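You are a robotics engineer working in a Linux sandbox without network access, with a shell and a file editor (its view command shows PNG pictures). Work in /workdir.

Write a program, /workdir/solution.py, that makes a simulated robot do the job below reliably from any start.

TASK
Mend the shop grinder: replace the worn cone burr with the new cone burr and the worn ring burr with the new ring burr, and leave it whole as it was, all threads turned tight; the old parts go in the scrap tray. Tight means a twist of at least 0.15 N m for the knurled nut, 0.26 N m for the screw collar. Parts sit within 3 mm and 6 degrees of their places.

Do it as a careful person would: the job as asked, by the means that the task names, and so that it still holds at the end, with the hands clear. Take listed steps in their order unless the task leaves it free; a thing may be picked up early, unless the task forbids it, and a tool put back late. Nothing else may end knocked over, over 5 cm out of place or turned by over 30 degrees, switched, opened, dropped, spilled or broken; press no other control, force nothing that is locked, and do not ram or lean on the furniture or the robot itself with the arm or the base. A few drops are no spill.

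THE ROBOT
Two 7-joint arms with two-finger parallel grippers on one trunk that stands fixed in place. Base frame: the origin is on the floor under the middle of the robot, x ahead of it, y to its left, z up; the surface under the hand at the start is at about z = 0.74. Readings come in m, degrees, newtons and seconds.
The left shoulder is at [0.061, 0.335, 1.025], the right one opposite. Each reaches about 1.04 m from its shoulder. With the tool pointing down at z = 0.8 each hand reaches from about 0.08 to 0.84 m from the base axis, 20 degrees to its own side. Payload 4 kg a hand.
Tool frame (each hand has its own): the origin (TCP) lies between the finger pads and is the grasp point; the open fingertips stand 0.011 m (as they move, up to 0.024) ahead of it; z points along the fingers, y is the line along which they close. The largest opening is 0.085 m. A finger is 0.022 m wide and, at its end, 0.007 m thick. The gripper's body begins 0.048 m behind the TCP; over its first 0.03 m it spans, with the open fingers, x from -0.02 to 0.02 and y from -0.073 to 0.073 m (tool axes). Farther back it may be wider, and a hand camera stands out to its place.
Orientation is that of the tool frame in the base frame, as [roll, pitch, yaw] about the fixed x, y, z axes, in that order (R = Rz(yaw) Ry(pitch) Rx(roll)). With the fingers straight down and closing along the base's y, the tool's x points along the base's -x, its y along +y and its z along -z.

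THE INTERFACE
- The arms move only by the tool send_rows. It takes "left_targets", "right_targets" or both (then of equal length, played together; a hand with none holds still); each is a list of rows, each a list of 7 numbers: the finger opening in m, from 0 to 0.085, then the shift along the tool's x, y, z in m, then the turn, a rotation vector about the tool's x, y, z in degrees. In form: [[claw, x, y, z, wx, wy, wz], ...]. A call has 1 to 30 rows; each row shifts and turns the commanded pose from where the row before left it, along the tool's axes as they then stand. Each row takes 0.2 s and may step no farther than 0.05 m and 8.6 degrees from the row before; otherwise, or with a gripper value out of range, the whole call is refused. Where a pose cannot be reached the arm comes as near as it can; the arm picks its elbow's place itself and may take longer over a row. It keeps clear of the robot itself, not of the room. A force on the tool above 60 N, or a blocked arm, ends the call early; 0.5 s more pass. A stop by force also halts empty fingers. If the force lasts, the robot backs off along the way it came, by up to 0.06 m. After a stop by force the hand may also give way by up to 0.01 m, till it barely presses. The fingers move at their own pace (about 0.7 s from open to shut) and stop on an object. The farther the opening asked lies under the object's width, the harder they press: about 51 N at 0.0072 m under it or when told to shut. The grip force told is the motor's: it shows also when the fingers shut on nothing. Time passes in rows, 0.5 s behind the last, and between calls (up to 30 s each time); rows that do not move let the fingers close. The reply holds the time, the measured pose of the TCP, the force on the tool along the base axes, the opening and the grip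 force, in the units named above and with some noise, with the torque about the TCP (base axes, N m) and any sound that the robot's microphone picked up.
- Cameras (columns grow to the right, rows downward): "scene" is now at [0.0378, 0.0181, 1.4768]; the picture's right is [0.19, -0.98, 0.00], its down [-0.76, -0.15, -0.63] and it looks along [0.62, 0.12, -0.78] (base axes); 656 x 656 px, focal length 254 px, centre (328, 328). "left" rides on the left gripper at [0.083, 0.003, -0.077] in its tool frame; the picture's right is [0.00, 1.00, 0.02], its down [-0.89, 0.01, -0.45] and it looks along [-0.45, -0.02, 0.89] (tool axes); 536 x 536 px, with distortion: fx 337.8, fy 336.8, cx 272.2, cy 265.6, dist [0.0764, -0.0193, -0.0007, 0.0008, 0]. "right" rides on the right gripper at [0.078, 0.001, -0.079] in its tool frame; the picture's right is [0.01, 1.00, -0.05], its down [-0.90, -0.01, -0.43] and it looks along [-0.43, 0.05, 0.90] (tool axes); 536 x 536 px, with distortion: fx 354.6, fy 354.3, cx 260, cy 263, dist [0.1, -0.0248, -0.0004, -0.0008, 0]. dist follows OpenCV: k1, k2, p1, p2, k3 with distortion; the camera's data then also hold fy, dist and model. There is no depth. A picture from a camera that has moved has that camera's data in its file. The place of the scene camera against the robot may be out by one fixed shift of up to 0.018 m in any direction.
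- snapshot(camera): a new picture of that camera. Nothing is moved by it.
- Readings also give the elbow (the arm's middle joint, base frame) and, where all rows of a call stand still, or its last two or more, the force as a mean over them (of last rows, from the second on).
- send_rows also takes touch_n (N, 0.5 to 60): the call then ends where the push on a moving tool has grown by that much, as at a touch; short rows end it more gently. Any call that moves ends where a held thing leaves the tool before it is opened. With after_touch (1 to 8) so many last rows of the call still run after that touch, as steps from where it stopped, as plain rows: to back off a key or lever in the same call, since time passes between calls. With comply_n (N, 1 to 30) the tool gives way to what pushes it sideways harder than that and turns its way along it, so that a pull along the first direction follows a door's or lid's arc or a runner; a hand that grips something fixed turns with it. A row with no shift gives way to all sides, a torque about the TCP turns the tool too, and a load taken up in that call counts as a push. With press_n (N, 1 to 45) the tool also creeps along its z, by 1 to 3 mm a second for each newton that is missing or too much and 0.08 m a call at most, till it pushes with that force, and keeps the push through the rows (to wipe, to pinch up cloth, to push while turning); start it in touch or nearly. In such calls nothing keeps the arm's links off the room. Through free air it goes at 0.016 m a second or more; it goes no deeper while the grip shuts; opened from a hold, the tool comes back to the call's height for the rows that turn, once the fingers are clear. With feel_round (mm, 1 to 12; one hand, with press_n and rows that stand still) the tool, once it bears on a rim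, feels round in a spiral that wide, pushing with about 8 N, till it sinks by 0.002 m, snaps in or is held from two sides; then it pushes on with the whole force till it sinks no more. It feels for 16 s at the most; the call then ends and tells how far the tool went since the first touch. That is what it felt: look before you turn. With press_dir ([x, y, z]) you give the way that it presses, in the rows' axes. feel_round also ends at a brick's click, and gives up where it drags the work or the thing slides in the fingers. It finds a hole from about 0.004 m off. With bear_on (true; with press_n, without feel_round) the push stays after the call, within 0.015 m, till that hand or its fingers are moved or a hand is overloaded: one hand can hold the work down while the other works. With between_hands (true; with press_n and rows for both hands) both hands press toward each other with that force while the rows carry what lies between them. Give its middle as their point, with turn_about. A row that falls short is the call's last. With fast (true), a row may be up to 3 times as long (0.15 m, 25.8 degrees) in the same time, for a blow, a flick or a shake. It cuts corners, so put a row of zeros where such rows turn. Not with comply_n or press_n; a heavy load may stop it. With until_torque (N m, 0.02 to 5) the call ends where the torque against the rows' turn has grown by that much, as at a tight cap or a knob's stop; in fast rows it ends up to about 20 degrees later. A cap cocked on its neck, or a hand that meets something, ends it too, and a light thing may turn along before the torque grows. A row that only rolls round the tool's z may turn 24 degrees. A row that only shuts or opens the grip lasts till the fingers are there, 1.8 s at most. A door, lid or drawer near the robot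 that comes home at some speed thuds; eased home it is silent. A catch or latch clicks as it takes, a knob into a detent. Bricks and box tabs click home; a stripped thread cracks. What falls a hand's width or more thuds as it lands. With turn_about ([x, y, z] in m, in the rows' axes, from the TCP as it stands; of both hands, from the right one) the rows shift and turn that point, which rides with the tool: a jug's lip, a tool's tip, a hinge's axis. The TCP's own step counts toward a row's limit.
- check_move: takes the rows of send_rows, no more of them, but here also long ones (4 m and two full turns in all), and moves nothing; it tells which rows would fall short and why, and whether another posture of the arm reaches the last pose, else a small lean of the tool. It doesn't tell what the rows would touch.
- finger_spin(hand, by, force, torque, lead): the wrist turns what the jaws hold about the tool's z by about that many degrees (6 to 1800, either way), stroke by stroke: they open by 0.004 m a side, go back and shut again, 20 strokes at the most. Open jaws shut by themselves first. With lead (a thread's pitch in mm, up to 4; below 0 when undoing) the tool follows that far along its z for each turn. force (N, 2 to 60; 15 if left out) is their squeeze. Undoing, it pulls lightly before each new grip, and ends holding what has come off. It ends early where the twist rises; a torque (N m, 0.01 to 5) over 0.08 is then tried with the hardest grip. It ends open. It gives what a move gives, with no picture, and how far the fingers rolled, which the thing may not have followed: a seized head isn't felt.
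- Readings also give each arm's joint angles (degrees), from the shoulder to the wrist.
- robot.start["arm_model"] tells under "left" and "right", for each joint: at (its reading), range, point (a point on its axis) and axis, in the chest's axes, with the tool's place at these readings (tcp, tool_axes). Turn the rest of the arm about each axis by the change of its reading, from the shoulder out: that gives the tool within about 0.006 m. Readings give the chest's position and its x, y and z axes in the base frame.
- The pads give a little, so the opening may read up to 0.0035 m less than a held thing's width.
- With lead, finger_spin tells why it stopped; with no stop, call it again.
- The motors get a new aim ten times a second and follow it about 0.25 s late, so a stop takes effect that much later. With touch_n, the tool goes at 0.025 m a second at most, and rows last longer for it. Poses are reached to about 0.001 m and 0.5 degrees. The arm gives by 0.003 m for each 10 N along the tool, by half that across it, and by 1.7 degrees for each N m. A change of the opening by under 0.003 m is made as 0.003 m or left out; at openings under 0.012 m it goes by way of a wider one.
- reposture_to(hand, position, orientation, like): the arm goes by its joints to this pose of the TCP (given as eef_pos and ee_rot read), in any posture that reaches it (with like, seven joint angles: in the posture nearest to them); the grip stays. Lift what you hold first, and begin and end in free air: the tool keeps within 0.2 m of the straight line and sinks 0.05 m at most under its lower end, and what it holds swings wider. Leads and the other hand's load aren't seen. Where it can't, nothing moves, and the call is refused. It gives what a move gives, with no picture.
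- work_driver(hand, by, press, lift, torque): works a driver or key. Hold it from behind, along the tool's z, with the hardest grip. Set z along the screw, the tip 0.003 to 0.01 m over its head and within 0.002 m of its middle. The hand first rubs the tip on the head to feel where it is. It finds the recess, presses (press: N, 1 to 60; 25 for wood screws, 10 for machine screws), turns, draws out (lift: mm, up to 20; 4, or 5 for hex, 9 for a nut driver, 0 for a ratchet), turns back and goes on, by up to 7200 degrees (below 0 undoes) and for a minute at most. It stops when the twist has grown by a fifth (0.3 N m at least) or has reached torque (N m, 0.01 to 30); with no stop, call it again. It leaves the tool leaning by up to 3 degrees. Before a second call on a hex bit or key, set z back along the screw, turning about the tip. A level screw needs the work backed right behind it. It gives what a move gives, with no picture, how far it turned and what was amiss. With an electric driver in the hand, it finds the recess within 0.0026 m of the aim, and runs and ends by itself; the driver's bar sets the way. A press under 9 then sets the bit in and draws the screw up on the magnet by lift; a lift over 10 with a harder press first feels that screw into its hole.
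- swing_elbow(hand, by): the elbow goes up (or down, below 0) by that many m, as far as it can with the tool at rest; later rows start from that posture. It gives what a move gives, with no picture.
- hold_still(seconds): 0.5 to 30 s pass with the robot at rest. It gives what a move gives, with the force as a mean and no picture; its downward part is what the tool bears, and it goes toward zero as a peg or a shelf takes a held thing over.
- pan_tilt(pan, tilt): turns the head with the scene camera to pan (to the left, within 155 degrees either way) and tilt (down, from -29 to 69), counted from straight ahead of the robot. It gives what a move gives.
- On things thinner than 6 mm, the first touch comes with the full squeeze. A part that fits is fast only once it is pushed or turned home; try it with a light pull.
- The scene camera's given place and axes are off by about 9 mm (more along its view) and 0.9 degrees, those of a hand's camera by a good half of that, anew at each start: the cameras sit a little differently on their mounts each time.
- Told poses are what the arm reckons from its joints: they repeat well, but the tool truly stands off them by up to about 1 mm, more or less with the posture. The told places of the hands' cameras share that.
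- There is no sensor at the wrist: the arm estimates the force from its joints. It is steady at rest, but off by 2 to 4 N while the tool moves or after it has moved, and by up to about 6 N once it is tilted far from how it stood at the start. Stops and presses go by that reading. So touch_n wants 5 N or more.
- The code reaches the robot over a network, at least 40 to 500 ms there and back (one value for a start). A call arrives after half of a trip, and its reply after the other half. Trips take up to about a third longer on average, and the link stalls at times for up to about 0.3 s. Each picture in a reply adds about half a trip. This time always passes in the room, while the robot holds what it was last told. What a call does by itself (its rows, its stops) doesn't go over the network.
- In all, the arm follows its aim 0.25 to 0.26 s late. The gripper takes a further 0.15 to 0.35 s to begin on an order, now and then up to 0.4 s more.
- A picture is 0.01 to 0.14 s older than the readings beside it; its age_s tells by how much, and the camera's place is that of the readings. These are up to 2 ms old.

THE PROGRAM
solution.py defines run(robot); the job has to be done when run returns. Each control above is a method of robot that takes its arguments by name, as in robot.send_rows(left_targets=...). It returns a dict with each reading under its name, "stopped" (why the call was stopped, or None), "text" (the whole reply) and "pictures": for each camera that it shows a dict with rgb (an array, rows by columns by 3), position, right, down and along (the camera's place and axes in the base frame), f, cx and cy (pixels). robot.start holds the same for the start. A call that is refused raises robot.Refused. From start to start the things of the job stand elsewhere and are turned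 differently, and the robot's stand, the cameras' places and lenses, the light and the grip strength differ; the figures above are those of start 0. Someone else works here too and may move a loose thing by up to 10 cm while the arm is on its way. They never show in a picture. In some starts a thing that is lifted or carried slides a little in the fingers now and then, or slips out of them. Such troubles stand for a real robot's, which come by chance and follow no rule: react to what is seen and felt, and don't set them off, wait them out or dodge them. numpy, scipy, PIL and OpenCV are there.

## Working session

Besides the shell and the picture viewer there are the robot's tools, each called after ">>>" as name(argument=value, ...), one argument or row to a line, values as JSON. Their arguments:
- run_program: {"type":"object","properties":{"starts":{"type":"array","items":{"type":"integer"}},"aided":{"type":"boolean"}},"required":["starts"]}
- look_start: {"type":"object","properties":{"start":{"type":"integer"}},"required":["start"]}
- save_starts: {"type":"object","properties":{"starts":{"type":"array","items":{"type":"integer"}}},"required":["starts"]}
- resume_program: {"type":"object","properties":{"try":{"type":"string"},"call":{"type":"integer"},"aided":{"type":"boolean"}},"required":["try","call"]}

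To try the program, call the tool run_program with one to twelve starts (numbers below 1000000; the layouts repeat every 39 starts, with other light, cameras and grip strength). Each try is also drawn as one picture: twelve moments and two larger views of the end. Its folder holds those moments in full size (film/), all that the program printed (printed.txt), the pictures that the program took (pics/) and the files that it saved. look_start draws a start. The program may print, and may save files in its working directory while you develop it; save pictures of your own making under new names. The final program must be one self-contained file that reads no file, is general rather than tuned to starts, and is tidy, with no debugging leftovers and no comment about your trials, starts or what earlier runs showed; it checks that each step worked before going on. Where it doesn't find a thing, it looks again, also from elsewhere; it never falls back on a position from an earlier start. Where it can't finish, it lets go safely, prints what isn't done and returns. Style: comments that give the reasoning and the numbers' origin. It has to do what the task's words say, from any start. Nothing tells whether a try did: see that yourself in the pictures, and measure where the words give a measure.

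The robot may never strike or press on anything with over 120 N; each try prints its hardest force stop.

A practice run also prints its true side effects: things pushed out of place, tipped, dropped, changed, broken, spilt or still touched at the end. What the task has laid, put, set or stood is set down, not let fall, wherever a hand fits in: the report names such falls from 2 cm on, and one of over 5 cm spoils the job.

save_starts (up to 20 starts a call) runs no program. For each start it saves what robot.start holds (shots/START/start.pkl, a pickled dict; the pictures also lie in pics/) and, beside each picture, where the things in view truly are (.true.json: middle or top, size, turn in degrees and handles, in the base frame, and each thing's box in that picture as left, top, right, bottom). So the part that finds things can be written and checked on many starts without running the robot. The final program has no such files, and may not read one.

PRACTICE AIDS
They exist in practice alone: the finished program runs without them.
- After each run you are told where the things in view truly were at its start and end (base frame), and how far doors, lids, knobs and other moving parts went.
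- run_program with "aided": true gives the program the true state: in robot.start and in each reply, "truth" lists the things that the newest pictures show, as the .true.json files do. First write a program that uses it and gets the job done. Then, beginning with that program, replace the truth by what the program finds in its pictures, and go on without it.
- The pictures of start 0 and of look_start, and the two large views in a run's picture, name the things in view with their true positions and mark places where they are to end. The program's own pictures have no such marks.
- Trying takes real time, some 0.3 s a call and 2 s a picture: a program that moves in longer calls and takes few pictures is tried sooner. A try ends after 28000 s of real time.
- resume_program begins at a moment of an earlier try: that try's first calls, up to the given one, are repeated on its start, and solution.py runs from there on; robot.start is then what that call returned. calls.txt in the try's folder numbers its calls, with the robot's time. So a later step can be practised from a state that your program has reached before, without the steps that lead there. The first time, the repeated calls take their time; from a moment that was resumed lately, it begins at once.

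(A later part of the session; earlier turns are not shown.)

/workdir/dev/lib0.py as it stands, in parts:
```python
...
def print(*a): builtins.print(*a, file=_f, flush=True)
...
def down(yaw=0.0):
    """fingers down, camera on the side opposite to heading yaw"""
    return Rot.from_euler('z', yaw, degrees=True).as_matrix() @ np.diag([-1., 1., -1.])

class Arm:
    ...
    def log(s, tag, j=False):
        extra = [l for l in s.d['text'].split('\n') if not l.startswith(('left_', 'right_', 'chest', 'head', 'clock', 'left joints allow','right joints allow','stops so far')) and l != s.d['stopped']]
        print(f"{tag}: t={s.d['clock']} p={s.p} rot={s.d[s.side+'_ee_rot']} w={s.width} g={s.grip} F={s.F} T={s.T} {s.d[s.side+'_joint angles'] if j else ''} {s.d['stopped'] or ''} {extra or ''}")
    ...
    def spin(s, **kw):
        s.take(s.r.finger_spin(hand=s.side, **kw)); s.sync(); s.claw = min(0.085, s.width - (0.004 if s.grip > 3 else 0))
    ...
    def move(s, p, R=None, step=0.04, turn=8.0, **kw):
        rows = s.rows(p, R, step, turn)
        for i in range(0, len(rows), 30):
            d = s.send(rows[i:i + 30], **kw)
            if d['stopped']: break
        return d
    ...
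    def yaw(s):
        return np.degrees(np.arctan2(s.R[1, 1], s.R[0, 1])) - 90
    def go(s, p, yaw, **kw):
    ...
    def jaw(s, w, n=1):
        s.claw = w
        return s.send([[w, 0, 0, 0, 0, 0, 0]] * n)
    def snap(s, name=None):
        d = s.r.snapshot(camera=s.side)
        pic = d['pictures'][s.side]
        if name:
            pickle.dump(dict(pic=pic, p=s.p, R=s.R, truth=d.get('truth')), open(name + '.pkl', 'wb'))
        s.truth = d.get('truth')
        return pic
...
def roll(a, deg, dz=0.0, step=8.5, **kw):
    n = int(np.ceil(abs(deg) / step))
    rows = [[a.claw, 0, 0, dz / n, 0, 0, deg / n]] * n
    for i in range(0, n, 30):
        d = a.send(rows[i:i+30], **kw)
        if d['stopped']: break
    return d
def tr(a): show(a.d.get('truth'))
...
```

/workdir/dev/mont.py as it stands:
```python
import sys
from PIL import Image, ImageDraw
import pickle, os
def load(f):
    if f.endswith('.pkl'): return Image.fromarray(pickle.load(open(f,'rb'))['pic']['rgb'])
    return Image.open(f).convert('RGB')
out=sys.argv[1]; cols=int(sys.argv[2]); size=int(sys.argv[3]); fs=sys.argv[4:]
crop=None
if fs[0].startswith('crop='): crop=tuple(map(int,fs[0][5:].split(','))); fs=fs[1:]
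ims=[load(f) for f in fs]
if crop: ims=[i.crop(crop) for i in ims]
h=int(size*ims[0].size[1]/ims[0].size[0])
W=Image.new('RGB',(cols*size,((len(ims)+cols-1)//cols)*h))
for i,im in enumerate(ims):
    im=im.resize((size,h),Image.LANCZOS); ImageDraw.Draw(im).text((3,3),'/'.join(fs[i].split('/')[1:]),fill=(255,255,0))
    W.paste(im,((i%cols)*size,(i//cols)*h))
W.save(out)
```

View /workdir/pics/a.png

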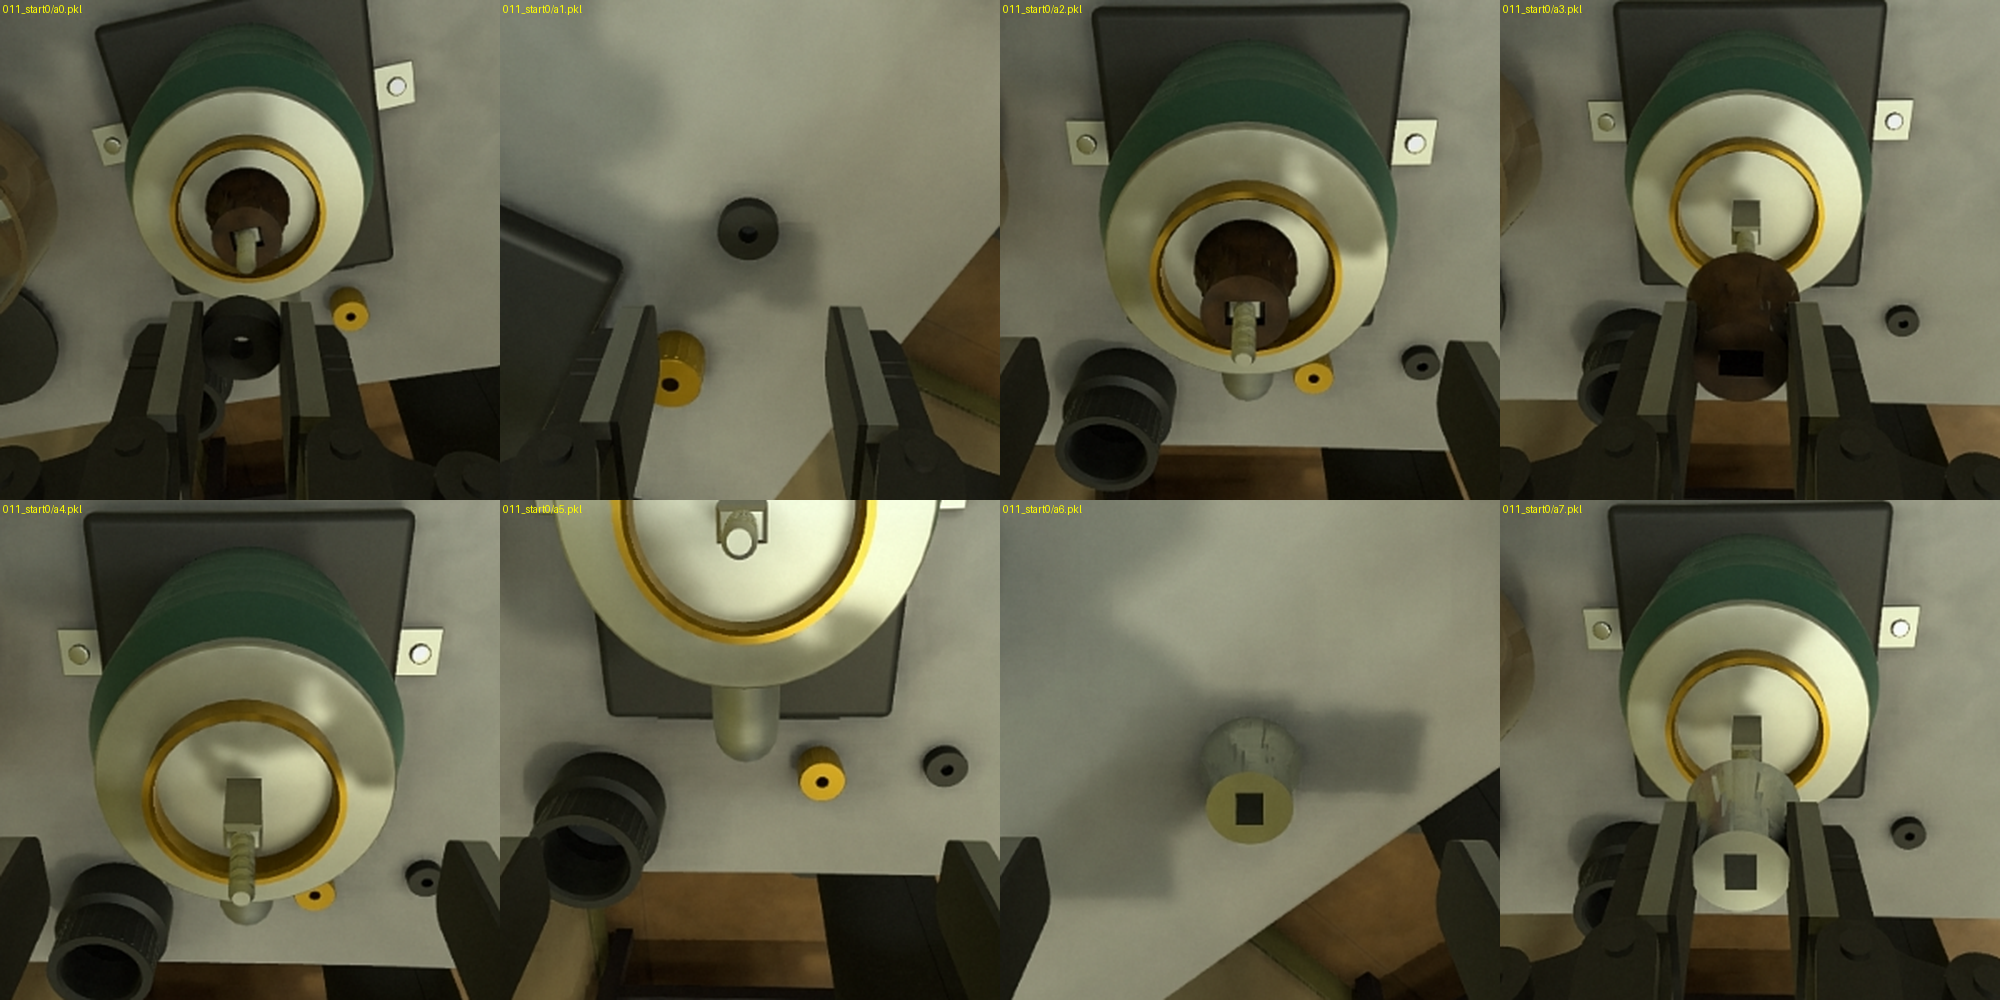

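```bash
cd /workdir; cat > dev/p8.py <<'E'
def run(robot):
    a = Arm(robot, 'left'); a.claw=0.012; tr(a); print('----')
    G = np.array([0.5995,0.1057,0])
    a.go(G+Z*0.94,82); a.move(G+Z*0.886,touch_n=8); a.log('in'); tr(a); a.jaw(0.04); a.move(G+Z*0.95); tr(a)
    P=np.array([0.46,0.03,0])
    a.go(P+Z*0.95,110); a.move(P+Z*0.78); a.move(P+Z*0.766); a.jaw(0.012); a.log('sp'); a.move(P+Z*0.95); a.go(G+Z*0.95,160); a.move(G+Z*0.93); tr(a)
    a.move(G+Z*0.90,touch_n=6); a.log('in'); tr(a); a.jaw(0.04); a.move(G+Z*0.95); tr(a)
    P=np.array([0.4672,0.0889,0])
    a.go(P+Z*0.95,110); a.move(P+Z*0.78); a.move(P+Z*0.767); a.jaw(0.012); a.log('nut'); a.move(P+Z*0.95); a.go(G+Z*0.95,290); a.move(G+Z*0.93); tr(a)
    a.move(G+Z*0.91,touch_n=6); a.log('in'); tr(a)
    a.move(a.q-Z*0.0015)
    for i in range(10):
        d=roll(a,255,0.0007,until_torque=0.2); a.log('roll'); tr(a)
        if d['stopped']:
            print(d['text']); break
        a.jaw(0.033); roll(a,-255); a.jaw(0.012)
    a.snap('a0')
    for i in range(10):
        roll(a,1); a.log('tw'); tr(a)
E
cat dev/lib0.py dev/p8.py > solution.py
```

```text
(no output)
```

>>> resume_program(
  try="011_start0",
  call=274,
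  aided=true,
)

```text
start 0: the program ran to its end; ended at 708 s after 64 calls; force stops 0; side effects: gr nut is still touched; picture: runs/012_start0/film.png
truly, at the start (base frame, m): new cone burr middle [0.427, -0.076, 0.752], turned 128.0 degrees; new ring burr middle [0.537, -0.068, 0.751], turned 138.0 degrees; bean hopper middle [0.6, 0.106, 0.939], turned -98.0 degrees; hopper lid middle [0.6, 0.106, 0.992], turned -98.0 degrees; screw collar middle [0.6, 0.106, 0.88], turned -98.0 degrees; scrap tray top [0.73, 0.3, 0.743], turned -81.0 degrees; outlet gate middle [0.414, -0.195, 0.782], turned -134.0 degrees; slotted block middle [0.414, -0.195, 0.751], turned -134.0 degrees; white bush middle [0.523, -0.228, 0.753], turned -120.0 degrees
truly, at the end (base frame, m): new cone burr middle [0.6, 0.106, 0.867], turned 83.0 degrees; new ring burr middle [0.537, -0.068, 0.751], turned 138.0 degrees; spacer ring middle [0.427, -0.01, 0.743], turned -146.0 degrees; bean hopper middle [0.621, 0.251, 0.783], turned -97.0 degrees; finger guard middle [0.621, 0.251, 0.782], turned -98.0 degrees; hopper lid middle [0.521, 0.32, 0.755], turned -98.0 degrees; knurled nut middle [0.6, 0.106, 0.895], turned 159.0 degrees; screw collar middle [0.46, 0.199, 0.764], turned 130.0 degrees; worn cone burr middle [0.726, 0.331, 0.755], turned -99.0 degrees; worn ring burr middle [0.735, 0.272, 0.755], turned -98.0 degrees; scrap tray middle [0.73, 0.3, 0.754], turned -81.0 degrees; leaflet middle [0.877, -0.03, 0.872], turned -93.0 degrees; outlet gate middle [0.414, -0.195, 0.782], turned -134.0 degrees; white bush middle [0.523, -0.228, 0.753], turned -120.0 degrees; star knob middle [0.66, -0.244, 0.755], turned -58.0 degrees; slotted block middle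 [0.414, -0.195, 0.751], turned -134.0 degrees
```

```bash
cd /workdir; r=$(ls -d runs/* | tail -1); sed -n '/----/,$p' $r/log.txt | grep -v "^right\|^chest\|^head" | cut -c1-260; tail -12 $r/calls.txt | head -3
```

```text
----
in: t=546.6 p=[0.5986 0.1047 0.8905] rot=[180.0, 0.1, -97.6] w=0.0219 g=45.2 F=[-2.7 -0.5  5.2] T=[-0.19 -0.21 -0.13]   
    new cone burr [0.6, 0.106, 0.867] [0.03, 0.03, 0.024] 83.0 0 [0.855, 0.879]
sp: t=554.7 p=[0.4595 0.0291 0.7664] rot=[179.8, 0.1, -69.7] w=0.0117 g=0.0 F=[-1.1  0.6  0.1] T=[-0.04 -0.13 -0.07]   
    spacer ring [0.427, -0.01, 0.743] [0.019, 0.019, 0.007] -146.0 0 [0.74, 0.747]
in: t=560.9 p=[0.5994 0.1051 0.9027] rot=[179.9, 0.0, -19.7] w=0.012 g=0.0 F=[-0.7  0.9  3. ] T=[-0.01 -0.12 -0.02]   
nut: t=569.4 p=[0.4661 0.0883 0.7675] rot=[179.8, 0.1, -69.5] w=0.0195 g=51.3 F=[-1.9  0.3  0.5] T=[-0.05 -0.3  -0.02]   
    knurled nut [0.6, 0.105, 0.911] [0.021, 0.021, 0.017] 178.0 0 [0.902, 0.919]
in: t=579.3 p=[0.599  0.106  0.9188] rot=[-179.9, -0.1, 110.1] w=0.0195 g=50.8 F=[-0.4  0.3 -0.7] T=[ 0.03 -0.02 -0.09]  stopped in row 1 (left hand): the force on the tool changed by as much as was asked; the commanded pose now lies on the row's line, as far 
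    knurled nut [0.6, 0.106, 0.9] [0.021, 0.021, 0.017] 177.0 0 [0.891, 0.908]
roll: t=587.8 p=[0.5987 0.1053 0.9184] rot=[-180.0, -0.1, -144.8] w=0.0195 g=50.8 F=[-0.9  1.2  1.7] T=[ 0.02 -0.07  0.  ]   
    knurled nut [0.6, 0.106, 0.899] [0.021, 0.021, 0.017] -77.0 0 [0.891, 0.907]
roll: t=604.3 p=[0.5994 0.1056 0.9161] rot=[179.7, 0.1, -144.9] w=0.0207 g=41.5 F=[-4.2  2.9 -0.6] T=[ 0.05 -0.31  0.  ]   
    knurled nut [0.6, 0.106, 0.898] [0.021, 0.021, 0.017] 26.0 0 [0.89, 0.907]
roll: t=620.0 p=[0.5996 0.106  0.9156] rot=[179.7, -0.1, -145.0] w=0.0213 g=41.2 F=[-2.5  3.8  0. ] T=[-0.11 -0.08 -0.01]   
    knurled nut [0.6, 0.106, 0.898] [0.021, 0.021, 0.017] 132.0 0 [0.889, 0.906]
roll: t=637.5 p=[0.5996 0.1058 0.9149] rot=[179.7, -0.2, -144.9] w=0.0195 g=50.8 F=[-2.8  3.1 -1.5] T=[-0.06 -0.09 -0.02]   
    knurled nut [0.6, 0.106, 0.897] [0.021, 0.021, 0.017] -123.0 0 [0.889, 0.905]
roll: t=653.6 p=[0.5995 0.1058 0.9141] rot=[179.7, 0.1, -144.8] w=0.0207 g=41.1 F=[-1.   1.6 -1. ] T=[ 0.11 -0.08 -0.01]   
    knurled nut [0.6, 0.106, 0.896] [0.021, 0.021, 0.017] -20.0 0 [0.888, 0.905]
roll: t=671.2 p=[0.5993 0.1058 0.9137] rot=[179.8, -0.1, -144.7] w=0.0213 g=41.2 F=[-1.5  1.1  1.7] T=[ 0.02 -0.27 -0.12]   
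    knurled nut [0.6, 0.106, 0.896] [0.021, 0.021, 0.017] 86.0 0 [0.887, 0.904]
roll: t=689.0 p=[0.599  0.1057 0.9122] rot=[-180.0, 0.1, -144.7] w=0.0195 g=50.8 F=[-0.5  0.3 -1.6] T=[ 0.11 -0.04 -0.1 ]   
    knurled nut [0.6, 0.106, 0.895] [0.021, 0.021, 0.017] -168.0 0 [0.887, 0.903]
roll: t=699.8 p=[0.599  0.1056 0.9125] rot=[-179.9, -0.1, 75.0] w=0.0213 g=42.5 F=[-1.9  0.2 -0.4] T=[ 0.01 -0.23 -0.23]  stopped in row 5 (left hand): the torque grew by the amount asked; the commanded pose is now the measured one 
    knurled nut [0.6, 0.106, 0.895] [0.021, 0.021, 0.017] 161.0 0 [0.887, 0.903]
clock: 699.8
left_eef_pos: [0.599, 0.1056, 0.9125]
left_ee_rot: [-179.9, -0.1, 75.0]
left_contact_force: [-1.9, 0.2, -0.4]
left_wrist_torque: [0.01, -0.23, -0.23]
left_gripper_width: 0.0213
left_grip_force: 42.5
left_joint angles: [34.9, 44.6, 25.4, 67.4, -18.4, 71.8, -85.3]
left_elbow: [0.307, 0.165, 1.322]
left joints allow a turn about the tool's z of: [300.0, -110.0]
stopped in row 5 (left hand): the torque grew by the amount asked; the commanded pose is now the measured one
tw: t=700.7 p=[0.599  0.1056 0.9125] rot=[-179.9, -0.1, 74.5] w=0.0213 g=42.6 F=[-1.8  0.  -0.6] T=[ 0.03 -0.24 -0.03]   
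tw: t=701.4 p=[0.599  0.1056 0.9125] rot=[-179.9, -0.1, 73.6] w=0.0213 g=42.5 F=[-1.2  1.1 -0.1] T=[-0.07 -0.17 -0.02]   
    knurled nut [0.6, 0.106, 0.895] [0.021, 0.021, 0.017] 160.0 0 [0.887, 0.903]
tw: t=702.2 p=[0.599  0.1056 0.9125] rot=[-179.9, -0.1, 72.7] w=0.0213 g=42.4 F=[-1.4  0.5 -0.4] T=[-0.04 -0.24  0.02]   
    knurled nut [0.6, 0.106, 0.895] [0.021, 0.021, 0.017] 159.0 0 [0.887, 0.903]
tw: t=703.0 p=[0.599  0.1055 0.9125] rot=[-179.9, -0.1, 71.7] w=0.0213 g=42.6 F=[-1.5  1.1 -1.1] T=[-0.09 -0.24  0.12]   
tw: t=703.7 p=[0.599  0.1055 0.9125] rot=[-179.9, -0.1, 70.6] w=0.0213 g=42.2 F=[-2.1  1.3 -1.1] T=[-0.06 -0.29  0.12]   
tw: t=704.5 p=[0.599  0.1055 0.9125] rot=[-179.9, -0.1, 69.6] w=0.0213 g=43.0 F=[-1.5  0.7 -0.7] T=[-0.03 -0.19  0.05]   
tw: t=705.2 p=[0.599  0.1056 0.9125] rot=[-179.9, -0.1, 68.9] w=0.0213 g=42.2 F=[-1.2  0.7 -0.7] T=[-0.08 -0.12 -0.01]   
tw: t=706.0 p=[0.599  0.1057 0.9125] rot=[-179.9, -0.1, 67.8] w=0.0213 g=42.5 F=[-1.3  0.7 -0.7] T=[-0.1  -0.16 -0.06]   
tw: t=706.8 p=[0.5991 0.1058 0.9125] rot=[-179.9, -0.1, 66.6] w=0.0213 g=42.4 F=[-1.1  1.2 -1.3] T=[-0.15 -0.11  0.  ]   
tw: t=707.5 p=[0.5991 0.1058 0.9125] rot=[-179.9, -0.1, 65.6] w=0.0213 g=42.9 F=[-0.7  0.9 -0.7] T=[-0.11 -0.06 -0.04]   
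327 699.8 s send_rows
328 699.9 s snapshot
329 700.7 s send_rows
```

```bash
cd /workdir; cat > dev/p9.py <<'E'
def th(a,name):
    return [t for t in a.d['truth'] if t['name']==name][0]
def run(robot):
    a = Arm(robot, 'left'); a.claw=0.012; print('----')
    def e(tag):
        extra = [l for l in a.d['text'].split('\n') if not l.startswith(('left', 'right', 'chest', 'head', 'clock'))]
        print(tag, a.d['clock'], 'yaw %.1f cmd %.1f'%(a.yaw()%360,(np.degrees(np.arctan2(a.Q[1,1],a.Q[0,1]))-90)%360), a.width, a.grip, 'Tz', a.T[2], 'nut', th(a,'knurled nut')['yaw'], extra or '')
    e('start')
    a.jaw(0.033); e('open'); roll(a,-30); e('back'); roll(a,15-6); e('fwd'); a.jaw(0.0); e('shut')
    for i in range(6): roll(a,3); e('3')
    for i in range(3): roll(a,8); e('8')
    for t in (0.3,0.5,0.8): roll(a,40,step=2,until_torque=t); e(f'until {t}')
    a.jaw(0.033); e('open')
    for t in (0.25,0.4,0.8):
        a.spin(by=90,force=40,torque=t,lead=1); e(f'spin {t}')
    a.jaw(0); e('shut')
    for i in range(8): roll(a,-2); e('-2')
    roll(a,-60); e('undo'); a.jaw(0.04)
E
cat dev/lib0.py dev/p9.py > solution.py
```

```text
(no output)
```

>>> resume_program(
  try="012_start0",
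  call=328,
  aided=true,
)

```text
start 0: the program ran to its end; ended at 766 s after 31 calls; force stops 0; side effects: the hand isn't clear of gr cone; gr nut was turned back after it was tightened; picture: runs/013_start0/film.png
truly, at the start (base frame, m): new cone burr middle [0.427, -0.076, 0.752], turned 128.0 degrees; new ring burr middle [0.537, -0.068, 0.751], turned 138.0 degrees; bean hopper middle [0.6, 0.106, 0.939], turned -98.0 degrees; hopper lid middle [0.6, 0.106, 0.992], turned -98.0 degrees; screw collar middle [0.6, 0.106, 0.88], turned -98.0 degrees; scrap tray top [0.73, 0.3, 0.743], turned -81.0 degrees; outlet gate middle [0.414, -0.195, 0.782], turned -134.0 degrees; slotted block middle [0.414, -0.195, 0.751], turned -134.0 degrees; white bush middle [0.523, -0.228, 0.753], turned -120.0 degrees
truly, at the end (base frame, m): new cone burr middle [0.6, 0.106, 0.867], turned 83.0 degrees; new ring burr middle [0.537, -0.068, 0.751], turned 138.0 degrees; spacer ring middle [0.427, -0.01, 0.743], turned -146.0 degrees; bean hopper middle [0.621, 0.251, 0.783], turned -97.0 degrees; finger guard middle [0.621, 0.251, 0.782], turned -98.0 degrees; hopper lid middle [0.521, 0.32, 0.755], turned -98.0 degrees; knurled nut middle [0.6, 0.106, 0.895], turned -128.0 degrees; screw collar middle [0.46, 0.199, 0.764], turned 130.0 degrees; worn cone burr middle [0.726, 0.331, 0.755], turned -99.0 degrees; worn ring burr middle [0.735, 0.272, 0.755], turned -98.0 degrees; scrap tray middle [0.73, 0.3, 0.754], turned -81.0 degrees; leaflet middle [0.877, -0.03, 0.872], turned -93.0 degrees; outlet gate middle [0.414, -0.195, 0.782], turned -134.0 degrees; white bush middle [0.523, -0.228, 0.753], turned -120.0 degrees; star knob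 middle [0.66, -0.244, 0.755], turned -58.0 degrees; slotted block middle [0.414, -0.195, 0.751], turned -134.0 degrees
```

```bash
cd /workdir; r=$(ls -d runs/* | tail -1); sed -n '/----/,$p' $r/log.txt | cut -c1-400
```

```text
----
start 699.9 yaw 255.0 cmd 255.0 0.0213 42.1 Tz -0.23 nut 161.0 ['taken']
open 701.1 yaw 255.5 cmd 255.0 0.0327 0.0 Tz -0.12 nut 161.0 
back 702.5 yaw 285.5 cmd 285.0 0.0327 0.0 Tz -0.09 nut 161.0 
fwd 703.4 yaw 276.2 cmd 276.0 0.0327 0.0 Tz -0.14 nut 161.0 
shut 704.8 yaw 276.2 cmd 276.0 0.0201 50.7 Tz -0.17 nut 161.0 
3 705.6 yaw 273.5 cmd 273.0 0.0195 51.1 Tz 0.01 nut 160.0 
3 706.4 yaw 270.9 cmd 270.0 0.0195 50.9 Tz 0.23 nut 159.0 
3 707.2 yaw 268.4 cmd 267.0 0.0201 50.6 Tz 0.36 nut 159.0 
3 707.9 yaw 265.3 cmd 264.0 0.0204 50.7 Tz 0.4 nut 159.0 
3 708.7 yaw 262.4 cmd 261.0 0.0207 50.4 Tz 0.45 nut 159.0 
3 709.5 yaw 259.1 cmd 258.0 0.0207 50.4 Tz 0.37 nut 159.0 
8 710.2 yaw 250.9 cmd 250.0 0.0213 50.4 Tz 0.23 nut 159.0 
8 711.0 yaw 242.7 cmd 242.0 0.0213 50.5 Tz 0.01 nut 159.0 
8 711.8 yaw 234.1 cmd 234.0 0.0204 50.6 Tz -0.23 nut 159.0 
until 0.3 714.1 yaw 225.9 cmd 225.9 0.0195 51.1 Tz -0.13 nut 159.0 ['stopped in row 5 (left hand): the torque grew by the amount asked; the commanded pose is now the measured one']
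until 0.5 715.2 yaw 223.9 cmd 223.9 0.0201 51.2 Tz 0.0 nut 159.0 ['stopped in row 3 (left hand): the torque grew by the amount asked; the commanded pose is now the measured one']
until 0.8 720.6 yaw 183.7 cmd 183.9 0.0195 50.9 Tz 0.04 nut 160.0 
open 721.8 yaw 183.7 cmd 183.9 0.0327 0.1 Tz -0.06 nut 160.0 
spin 0.25 734.2 yaw 179.4 cmd 179.4 0.0297 0.0 Tz -0.08 nut 159.0 ['fingers rolled: 2.0', 'strokes: 2', 'stopped: the twist at the wrist rose to the torque asked for']
spin 0.4 746.6 yaw 177.7 cmd 177.7 0.03 0.1 Tz -0.14 nut 159.0 ['fingers rolled: 2.0', 'strokes: 2', 'stopped: the twist at the wrist rose to the torque asked for']
spin 0.8 755.0 yaw 87.8 cmd 87.8 0.0309 0.0 Tz -0.08 nut 159.0 ['fingers rolled: 90.0', 'strokes: 2']
shut 756.4 yaw 87.9 cmd 87.8 0.0201 50.4 Tz 0.01 nut 159.0 
-2 757.1 yaw 89.8 cmd 89.8 0.0201 51.1 Tz -0.15 nut 159.0 
-2 757.9 yaw 91.7 cmd 91.8 0.0195 50.7 Tz -0.14 nut 160.0 
-2 758.6 yaw 93.6 cmd 93.8 0.0195 50.9 Tz -0.16 nut 162.0 
-2 759.4 yaw 95.7 cmd 95.8 0.0195 50.8 Tz -0.13 nut 164.0 
-2 760.2 yaw 97.6 cmd 97.8 0.0195 51.0 Tz -0.12 nut 166.0 
-2 760.9 yaw 99.6 cmd 99.8 0.0195 50.4 Tz -0.18 nut 168.0 
-2 761.7 yaw 101.6 cmd 101.8 0.0195 50.8 Tz -0.14 nut 170.0 
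-2 762.5 yaw 103.6 cmd 103.8 0.0195 50.8 Tz -0.11 nut 172.0 
undo 764.6 yaw 163.5 cmd 163.8 0.0195 50.8 Tz -0.01 nut -128.0 
```

```bash
cd /workdir
cat > dev/p10.py <<'E'
def run(robot):
    a = Arm(robot, 'left'); a.claw=0.012; tr(a); print('----')
    G = np.array([0.5995,0.1057,0])
    a.jaw(0.033); a.spin(by=120,force=40,torque=0.35,lead=1); a.log('nut'); tr(a)
    a.move(G+Z*0.95); a.jaw(0.065)
    P=np.array([0.5365,-0.068,0])
    a.go(P+Z*0.95,110); a.move(P+Z*0.80); a.move(P+Z*0.773); a.jaw(0.037); a.log('ring'); a.move(P+Z*0.96); a.go(G+Z*0.96,160); a.move(G+Z*0.91,step=0.01); tr(a)
    a.move(G+Z*0.884,touch_n=6); a.log('in'); tr(a); a.jaw(0.07); a.move(G+Z*0.95); tr(a); a.snap('a0')
    P=np.array([0.4592,0.1989,0])
    a.go(P+Z*0.95,160); a.move(P+Z*0.82); a.move(P+Z*0.79); a.jaw(0.043); a.log('collar'); a.move(P+Z*0.97); a.go(G+Z*0.97,290); a.move(G+Z*0.93,step=0.01); tr(a)
    a.move(G+Z*0.905,touch_n=6); a.log('in'); tr(a)
    a.move(a.q-Z*0.0015)
    for i in range(12):
        d=roll(a,255,0.00053,until_torque=0.25); a.log('roll'); tr(a)
        if d['stopped']: break
        a.jaw(0.064); roll(a,-255); a.jaw(0.043)
    a.jaw(0.064); a.spin(by=120,force=40,torque=0.5,lead=0.75); a.log('collar'); tr(a)
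    a.jaw(0)
    for i in range(5): roll(a,2); a.log('tw'); tr(a)
    a.jaw(0.07); a.move(G+Z*0.97); tr(a)
    R = down(120); off = R[:,1]*0.0478
    if off[0]>0: off=-off
    P=np.array([0.6205,0.2505,0]); a.claw=0.025
    a.go(P+off+Z*0.97,120); a.move(P+off+Z*0.86); a.move(P+off+Z*0.826,step=0.01); a.jaw(0); a.log('hopper'); tr(a); a.move(P+off+Z*1.01); a.move(G+off+Z*1.01); tr(a)
    a.move(G+off+Z*0.978,touch_n=6); a.log('in'); tr(a); a.jaw(0.025); a.move(G+off+Z*1.03); tr(a)
    P=np.array([0.52,0.32,0]); a.claw=0.045
    a.move(P+Z*1.03); a.move(P+Z*0.8); a.move(P+Z*0.778); a.jaw(0.016); a.move(P+Z*1.04); a.move(G+Z*1.04); tr(a); a.move(G+Z*1.008,touch_n=6); a.log('in'); a.jaw(0.045); a.move(G+Z*1.07); tr(a)
    a.move([0.45,0.2,1.12])
E
cat dev/lib0.py dev/p10.py > solution.py
```

```text
(no output)
```

>>> resume_program(
  try="012_start0",
  call=328,
  aided=true,
)

```text
start 0: the program ran to its end; ended at 946 s after 86 calls; force stops 0; side effects: none; picture: runs/014_start0/film.png
truly, at the start (base frame, m): new cone burr middle [0.427, -0.076, 0.752], turned 128.0 degrees; new ring burr middle [0.537, -0.068, 0.751], turned 138.0 degrees; bean hopper middle [0.6, 0.106, 0.939], turned -98.0 degrees; hopper lid middle [0.6, 0.106, 0.992], turned -98.0 degrees; screw collar middle [0.6, 0.106, 0.88], turned -98.0 degrees; scrap tray top [0.73, 0.3, 0.743], turned -81.0 degrees; outlet gate middle [0.414, -0.195, 0.782], turned -134.0 degrees; slotted block middle [0.414, -0.195, 0.751], turned -134.0 degrees; white bush middle [0.523, -0.228, 0.753], turned -120.0 degrees
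truly, at the end (base frame, m): new cone burr middle [0.6, 0.106, 0.867], turned 83.0 degrees; new ring burr middle [0.6, 0.106, 0.866], turned -172.0 degrees; spacer ring middle [0.427, -0.01, 0.743], turned -146.0 degrees; bean hopper middle [0.6, 0.106, 0.939], turned -98.0 degrees; finger guard middle [0.6, 0.106, 0.938], turned -98.0 degrees; hopper lid middle [0.6, 0.107, 0.992], turned -98.0 degrees; knurled nut middle [0.6, 0.106, 0.895], turned 159.0 degrees; screw collar middle [0.6, 0.106, 0.88], turned -137.0 degrees; worn cone burr middle [0.726, 0.331, 0.755], turned -99.0 degrees; worn ring burr middle [0.735, 0.272, 0.755], turned -98.0 degrees; scrap tray top [0.73, 0.3, 0.743], turned -81.0 degrees; outlet gate middle [0.414, -0.195, 0.782], turned -134.0 degrees; brass arm middle [0.514, -0.383, 0.761], turned -8.0 degrees; steel arm middle [0.522, -0.323, 0.753], turned -8.0 degrees; slotted block middle [0.414, -0.195, 0.751], turned -134.0 degrees
```

>>> save_starts(
  starts=[39,78,45,84,64,103,68,107],
)

```text
shots/39: start.pkl, pics/000_scene.true.json, pics/000_right.true.json, pics/000_left.true.json
shots/78: start.pkl, pics/000_scene.true.json, pics/000_right.true.json, pics/000_left.true.json
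shots/45: start.pkl, pics/000_scene.true.json, pics/000_right.true.json, pics/000_left.true.json
shots/84: start.pkl, pics/000_scene.true.json, pics/000_right.true.json, pics/000_left.true.json
shots/64: start.pkl, pics/000_scene.true.json, pics/000_right.true.json, pics/000_left.true.json
shots/103: start.pkl, pics/000_scene.true.json, pics/000_right.true.json, pics/000_left.true.json
shots/68: start.pkl, pics/000_scene.true.json, pics/000_right.true.json, pics/000_left.true.json
shots/107: start.pkl, pics/000_scene.true.json, pics/000_right.true.json, pics/000_left.true.json
```

```bash
cd /workdir; r=$(ls -d runs/* | tail -1); sed -n '/----/,$p' $r/log.txt | sed 's/stopped in row.*hand)//; s/; the commanded.*//' | cut -c1-230;  python3 dev/mont.py pics/a.png 4 400 crop=128,180,528,480 shots/{39,78,45,84,64,103,68,107}/pics/000_scene.png; for s in 39 78 64; do cut -c1-330 shots/$s/pics/000_scene.true.json; echo; done
```

```text
----
nut: t=716.9 p=[0.5991 0.1054 0.9128] rot=[-179.9, -0.1, 44.7] w=0.0315 g=0.0 F=[-0.6  0.1 -0.7] T=[ 0.   -0.07  0.02]  the twist at the wrist rose to the torque asked for ['fingers rolled: 49.0', 'strokes: 2', 'stopped: the twist
    knurled nut [0.6, 0.106, 0.895] [0.021, 0.021, 0.017] 159.0 0 [0.887, 0.903]
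ring: t=726.2 p=[ 0.537  -0.0678  0.7731] rot=[179.9, 0.2, -69.9] w=0.0459 g=44.0 F=[-0.3  0.2  0.2] T=[-0.02 -0.07 -0.19]   
    new ring burr [0.6, 0.106, 0.888] [0.045, 0.046, 0.022] -172.0 0 [0.877, 0.899]
in: t=733.6 p=[0.6005 0.1053 0.8887] rot=[-179.9, 0.1, -19.9] w=0.0459 g=44.1 F=[-1.2 -0.6 -0.4] T=[ 0.07 -0.26 -0.01]  : the force on the tool changed by as much as was asked
    new ring burr [0.6, 0.106, 0.866] [0.045, 0.046, 0.022] -172.0 0 [0.855, 0.878]
    new ring burr [0.6, 0.106, 0.866] [0.045, 0.046, 0.022] -172.0 0 [0.855, 0.877]
collar: t=741.5 p=[0.4588 0.1994 0.7897] rot=[-179.9, 0.1, -19.9] w=0.0513 g=50.4 F=[-0.9  0.8 -0.3] T=[ 0.02 -0.16 -0.04]   
    screw collar [0.6, 0.106, 0.903] [0.06, 0.06, 0.048] -100.0 0 [0.879, 0.928]
in: t=750.4 p=[0.5992 0.1057 0.9107] rot=[179.8, -0.2, 109.9] w=0.0513 g=48.9 F=[-1.4  0.2  1.1] T=[ 0.02 -0.3  -0.01]  : the force on the tool changed by as much as was asked
    screw collar [0.6, 0.106, 0.885] [0.06, 0.06, 0.048] -101.0 0 [0.861, 0.909]
roll: t=757.8 p=[0.5991 0.1056 0.9102] rot=[179.8, 0.0, -144.9] w=0.0513 g=49.3 F=[-4.4 -0.2  2.1] T=[ 0.01 -0.06 -0.01]   
    screw collar [0.6, 0.106, 0.884] [0.06, 0.06, 0.048] 4.0 0 [0.86, 0.908]
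roll: t=774.3 p=[0.5987 0.1054 0.908 ] rot=[179.8, -0.2, -145.1] w=0.0513 g=50.2 F=[-2.8 -2.7 -0.4] T=[ 0.   -0.22 -0.04]   
    screw collar [0.6, 0.106, 0.884] [0.06, 0.06, 0.048] 110.0 0 [0.86, 0.908]
roll: t=790.6 p=[0.5989 0.1052 0.9078] rot=[179.8, -0.1, -145.2] w=0.0516 g=49.6 F=[-2.1 -2.8  0.4] T=[-0.13 -0.03 -0.04]   
    screw collar [0.6, 0.106, 0.883] [0.06, 0.06, 0.048] -146.0 0 [0.859, 0.907]
roll: t=807.5 p=[0.5983 0.1052 0.9076] rot=[179.9, -0.2, -144.9] w=0.0513 g=49.6 F=[-2.3 -3.7  0. ] T=[ 0.13 -0.13 -0.02]   
    screw collar [0.6, 0.106, 0.883] [0.06, 0.06, 0.048] -41.0 0 [0.858, 0.907]
roll: t=823.8 p=[0.599  0.1055 0.9067] rot=[179.8, -0.1, -145.1] w=0.0516 g=49.7 F=[-3.5  0.  -0.1] T=[-0.13  0.15 -0.02]   
    screw collar [0.6, 0.106, 0.882] [0.06, 0.06, 0.048] 64.0 0 [0.858, 0.906]
roll: t=843.6 p=[0.5989 0.1056 0.9066] rot=[179.9, -0.1, -144.7] w=0.0516 g=50.2 F=[-4.2 -0.2  0.6] T=[ 0.07 -0.14 -0.03]   
    screw collar [0.6, 0.106, 0.881] [0.06, 0.06, 0.048] 169.0 0 [0.857, 0.905]
roll: t=861.1 p=[0.5988 0.1055 0.9059] rot=[-180.0, -0.1, -144.8] w=0.0513 g=49.7 F=[-2.9 -0.4  0.6] T=[-0.01  0.19  0.01]   
    screw collar [0.6, 0.106, 0.881] [0.06, 0.06, 0.048] -86.0 0 [0.857, 0.905]
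roll: t=878.5 p=[0.5988 0.1053 0.9051] rot=[179.8, -0.1, -144.9] w=0.0516 g=50.0 F=[-1.2 -3.3 -0.9] T=[-0.02 -0.06 -0.01]   
    screw collar [0.6, 0.106, 0.88] [0.06, 0.06, 0.048] 19.0 0 [0.856, 0.904]
roll: t=893.2 p=[0.5996 0.1054 0.9056] rot=[179.7, -0.1, -30.5] w=0.0516 g=50.4 F=[-1.2 -1.8  0.5] T=[ 0.07 -0.32 -0.31]  : the torque grew by the amount asked
    screw collar [0.6, 0.106, 0.88] [0.06, 0.06, 0.048] -122.0 0 [0.856, 0.904]
collar: t=907.5 p=[0.5993 0.1055 0.906 ] rot=[179.7, 0.0, -45.4] w=0.0645 g=0.0 F=[-2.   0.1 -0.1] T=[-0.02 -0.26 -0.16]  the twist at the wrist rose to the torque asked for ['fingers rolled: 1.0', 'strokes: 2', 'stopped: the twis
    screw collar [0.6, 0.106, 0.88] [0.06, 0.06, 0.048] -136.0 0 [0.856, 0.904]
tw: t=909.9 p=[0.5991 0.1057 0.906 ] rot=[179.7, 0.0, -46.7] w=0.0516 g=50.1 F=[-2.4  0.1  0.3] T=[-0.03 -0.35  0.3 ]   
    screw collar [0.6, 0.106, 0.88] [0.06, 0.06, 0.048] -137.0 0 [0.856, 0.904]
tw: t=910.7 p=[0.5991 0.1057 0.906 ] rot=[179.7, 0.0, -47.8] w=0.0516 g=50.9 F=[-1.4 -0.6 -0.1] T=[ 0.08 -0.17  0.7 ]   
tw: t=911.5 p=[0.5991 0.1057 0.906 ] rot=[179.8, 0.0, -50.2] w=0.0516 g=50.0 F=[-0.6 -1.3  0.1] T=[ 0.16 -0.04  0.54]   
tw: t=912.2 p=[0.5991 0.1056 0.906 ] rot=[179.8, 0.0, -52.5] w=0.0516 g=49.4 F=[-0.1 -0.4 -0.3] T=[ 0.09 -0.04  0.47]   
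tw: t=913.0 p=[0.5991 0.1056 0.9061] rot=[179.9, 0.0, -54.7] w=0.0513 g=49.1 F=[ 0.   0.2 -0.7] T=[ 0.01 -0.02  0.33]   
hopper: t=920.5 p=[0.5783 0.2264 0.8257] rot=[179.9, -0.1, -60.1] w=0.0033 g=46.0 F=[-1.1 -0.1  1. ] T=[-0.03 -0.19 -0.03]   
    bean hopper [0.621, 0.25, 0.783] [0.1, 0.1, 0.087] -97.0 0 [0.74, 0.827]
    finger guard [0.621, 0.251, 0.782] [0.054, 0.054, 0.061] -97.0 0 [0.752, 0.813]
    bean hopper [0.601, 0.106, 0.967] [0.1, 0.1, 0.087] -97.0 0 [0.924, 1.011]
    finger guard [0.601, 0.106, 0.966] [0.054, 0.054, 0.061] -97.0 0 [0.936, 0.997]
in: t=925.6 p=[0.5574 0.0817 0.9814] rot=[180.0, -0.1, -60.1] w=0.0033 g=46.1 F=[-0.5 -0.3  0. ] T=[ 0.05 -0.12 -0.07]  : the force on the tool changed by as much as was asked
    bean hopper [0.6, 0.105, 0.939] [0.1, 0.1, 0.087] -97.0 0 [0.895, 0.983]
    finger guard [0.6, 0.106, 0.938] [0.054, 0.054, 0.061] -97.0 0 [0.908, 0.969]
    bean hopper [0.6, 0.105, 0.939] [0.1, 0.1, 0.087] -97.0 0 [0.896, 0.982]
    hopper lid [0.6, 0.107, 1.018] [0.104, 0.104, 0.031] -98.0 0 [1.002, 1.034]
in: t=941.3 p=[0.5997 0.107  1.0138] rot=[180.0, -0.2, -60.1] w=0.024 g=39.4 F=[-1.3  0.1  0.2] T=[ 0.01 -0.21  0.03]  : the force on the tool changed by as much as was asked
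    bean hopper [0.6, 0.106, 0.939] [0.1, 0.1, 0.087] -98.0 0 [0.896, 0.982]
    finger guard [0.6, 0.106, 0.938] [0.054, 0.054, 0.061] -98.0 0 [0.908, 0.969]
    hopper lid [0.6, 0.107, 0.992] [0.104, 0.104, 0.031] -98.0 0 [0.976, 1.007]
{"time_s": 0.0, "things": [{"name": "new cone burr", "centre": [0.427, -0.076, 0.752], "size": [0.03, 0.03, 0.024], "yaw": 128.0, "tilt": 0, "foot_top_z": [0.74, 0.764], "box": [396, 369, 407, 382]}, {"name": "new ring burr", "centre": [0.537, -0.068, 0.751], "size": [0.045, 0.046, 0.022], "yaw": 138.0, "tilt": 0, "foot_top_z": 

{"time_s": 0.0, "things": [{"name": "new cone burr", "centre": [0.427, -0.076, 0.752], "size": [0.03, 0.03, 0.024], "yaw": 128.0, "tilt": 0, "foot_top_z": [0.74, 0.764], "box": [390, 397, 402, 411]}, {"name": "new ring burr", "centre": [0.537, -0.068, 0.751], "size": [0.045, 0.046, 0.022], "yaw": 138.0, "tilt": 0, "foot_top_z": 

{"time_s": 0.0, "things": [{"name": "new cone burr", "centre": [0.579, 0.094, 0.752], "size": [0.031, 0.031, 0.026], "yaw": 180.0, "tilt": 0, "foot_top_z": [0.739, 0.764], "box": [338, 367, 347, 378]}, {"name": "new ring burr", "centre": [0.828, -0.118, 0.751], "size": [0.048, 0.049, 0.024], "yaw": 38.0, "tilt": 0, "foot_top_z":
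```

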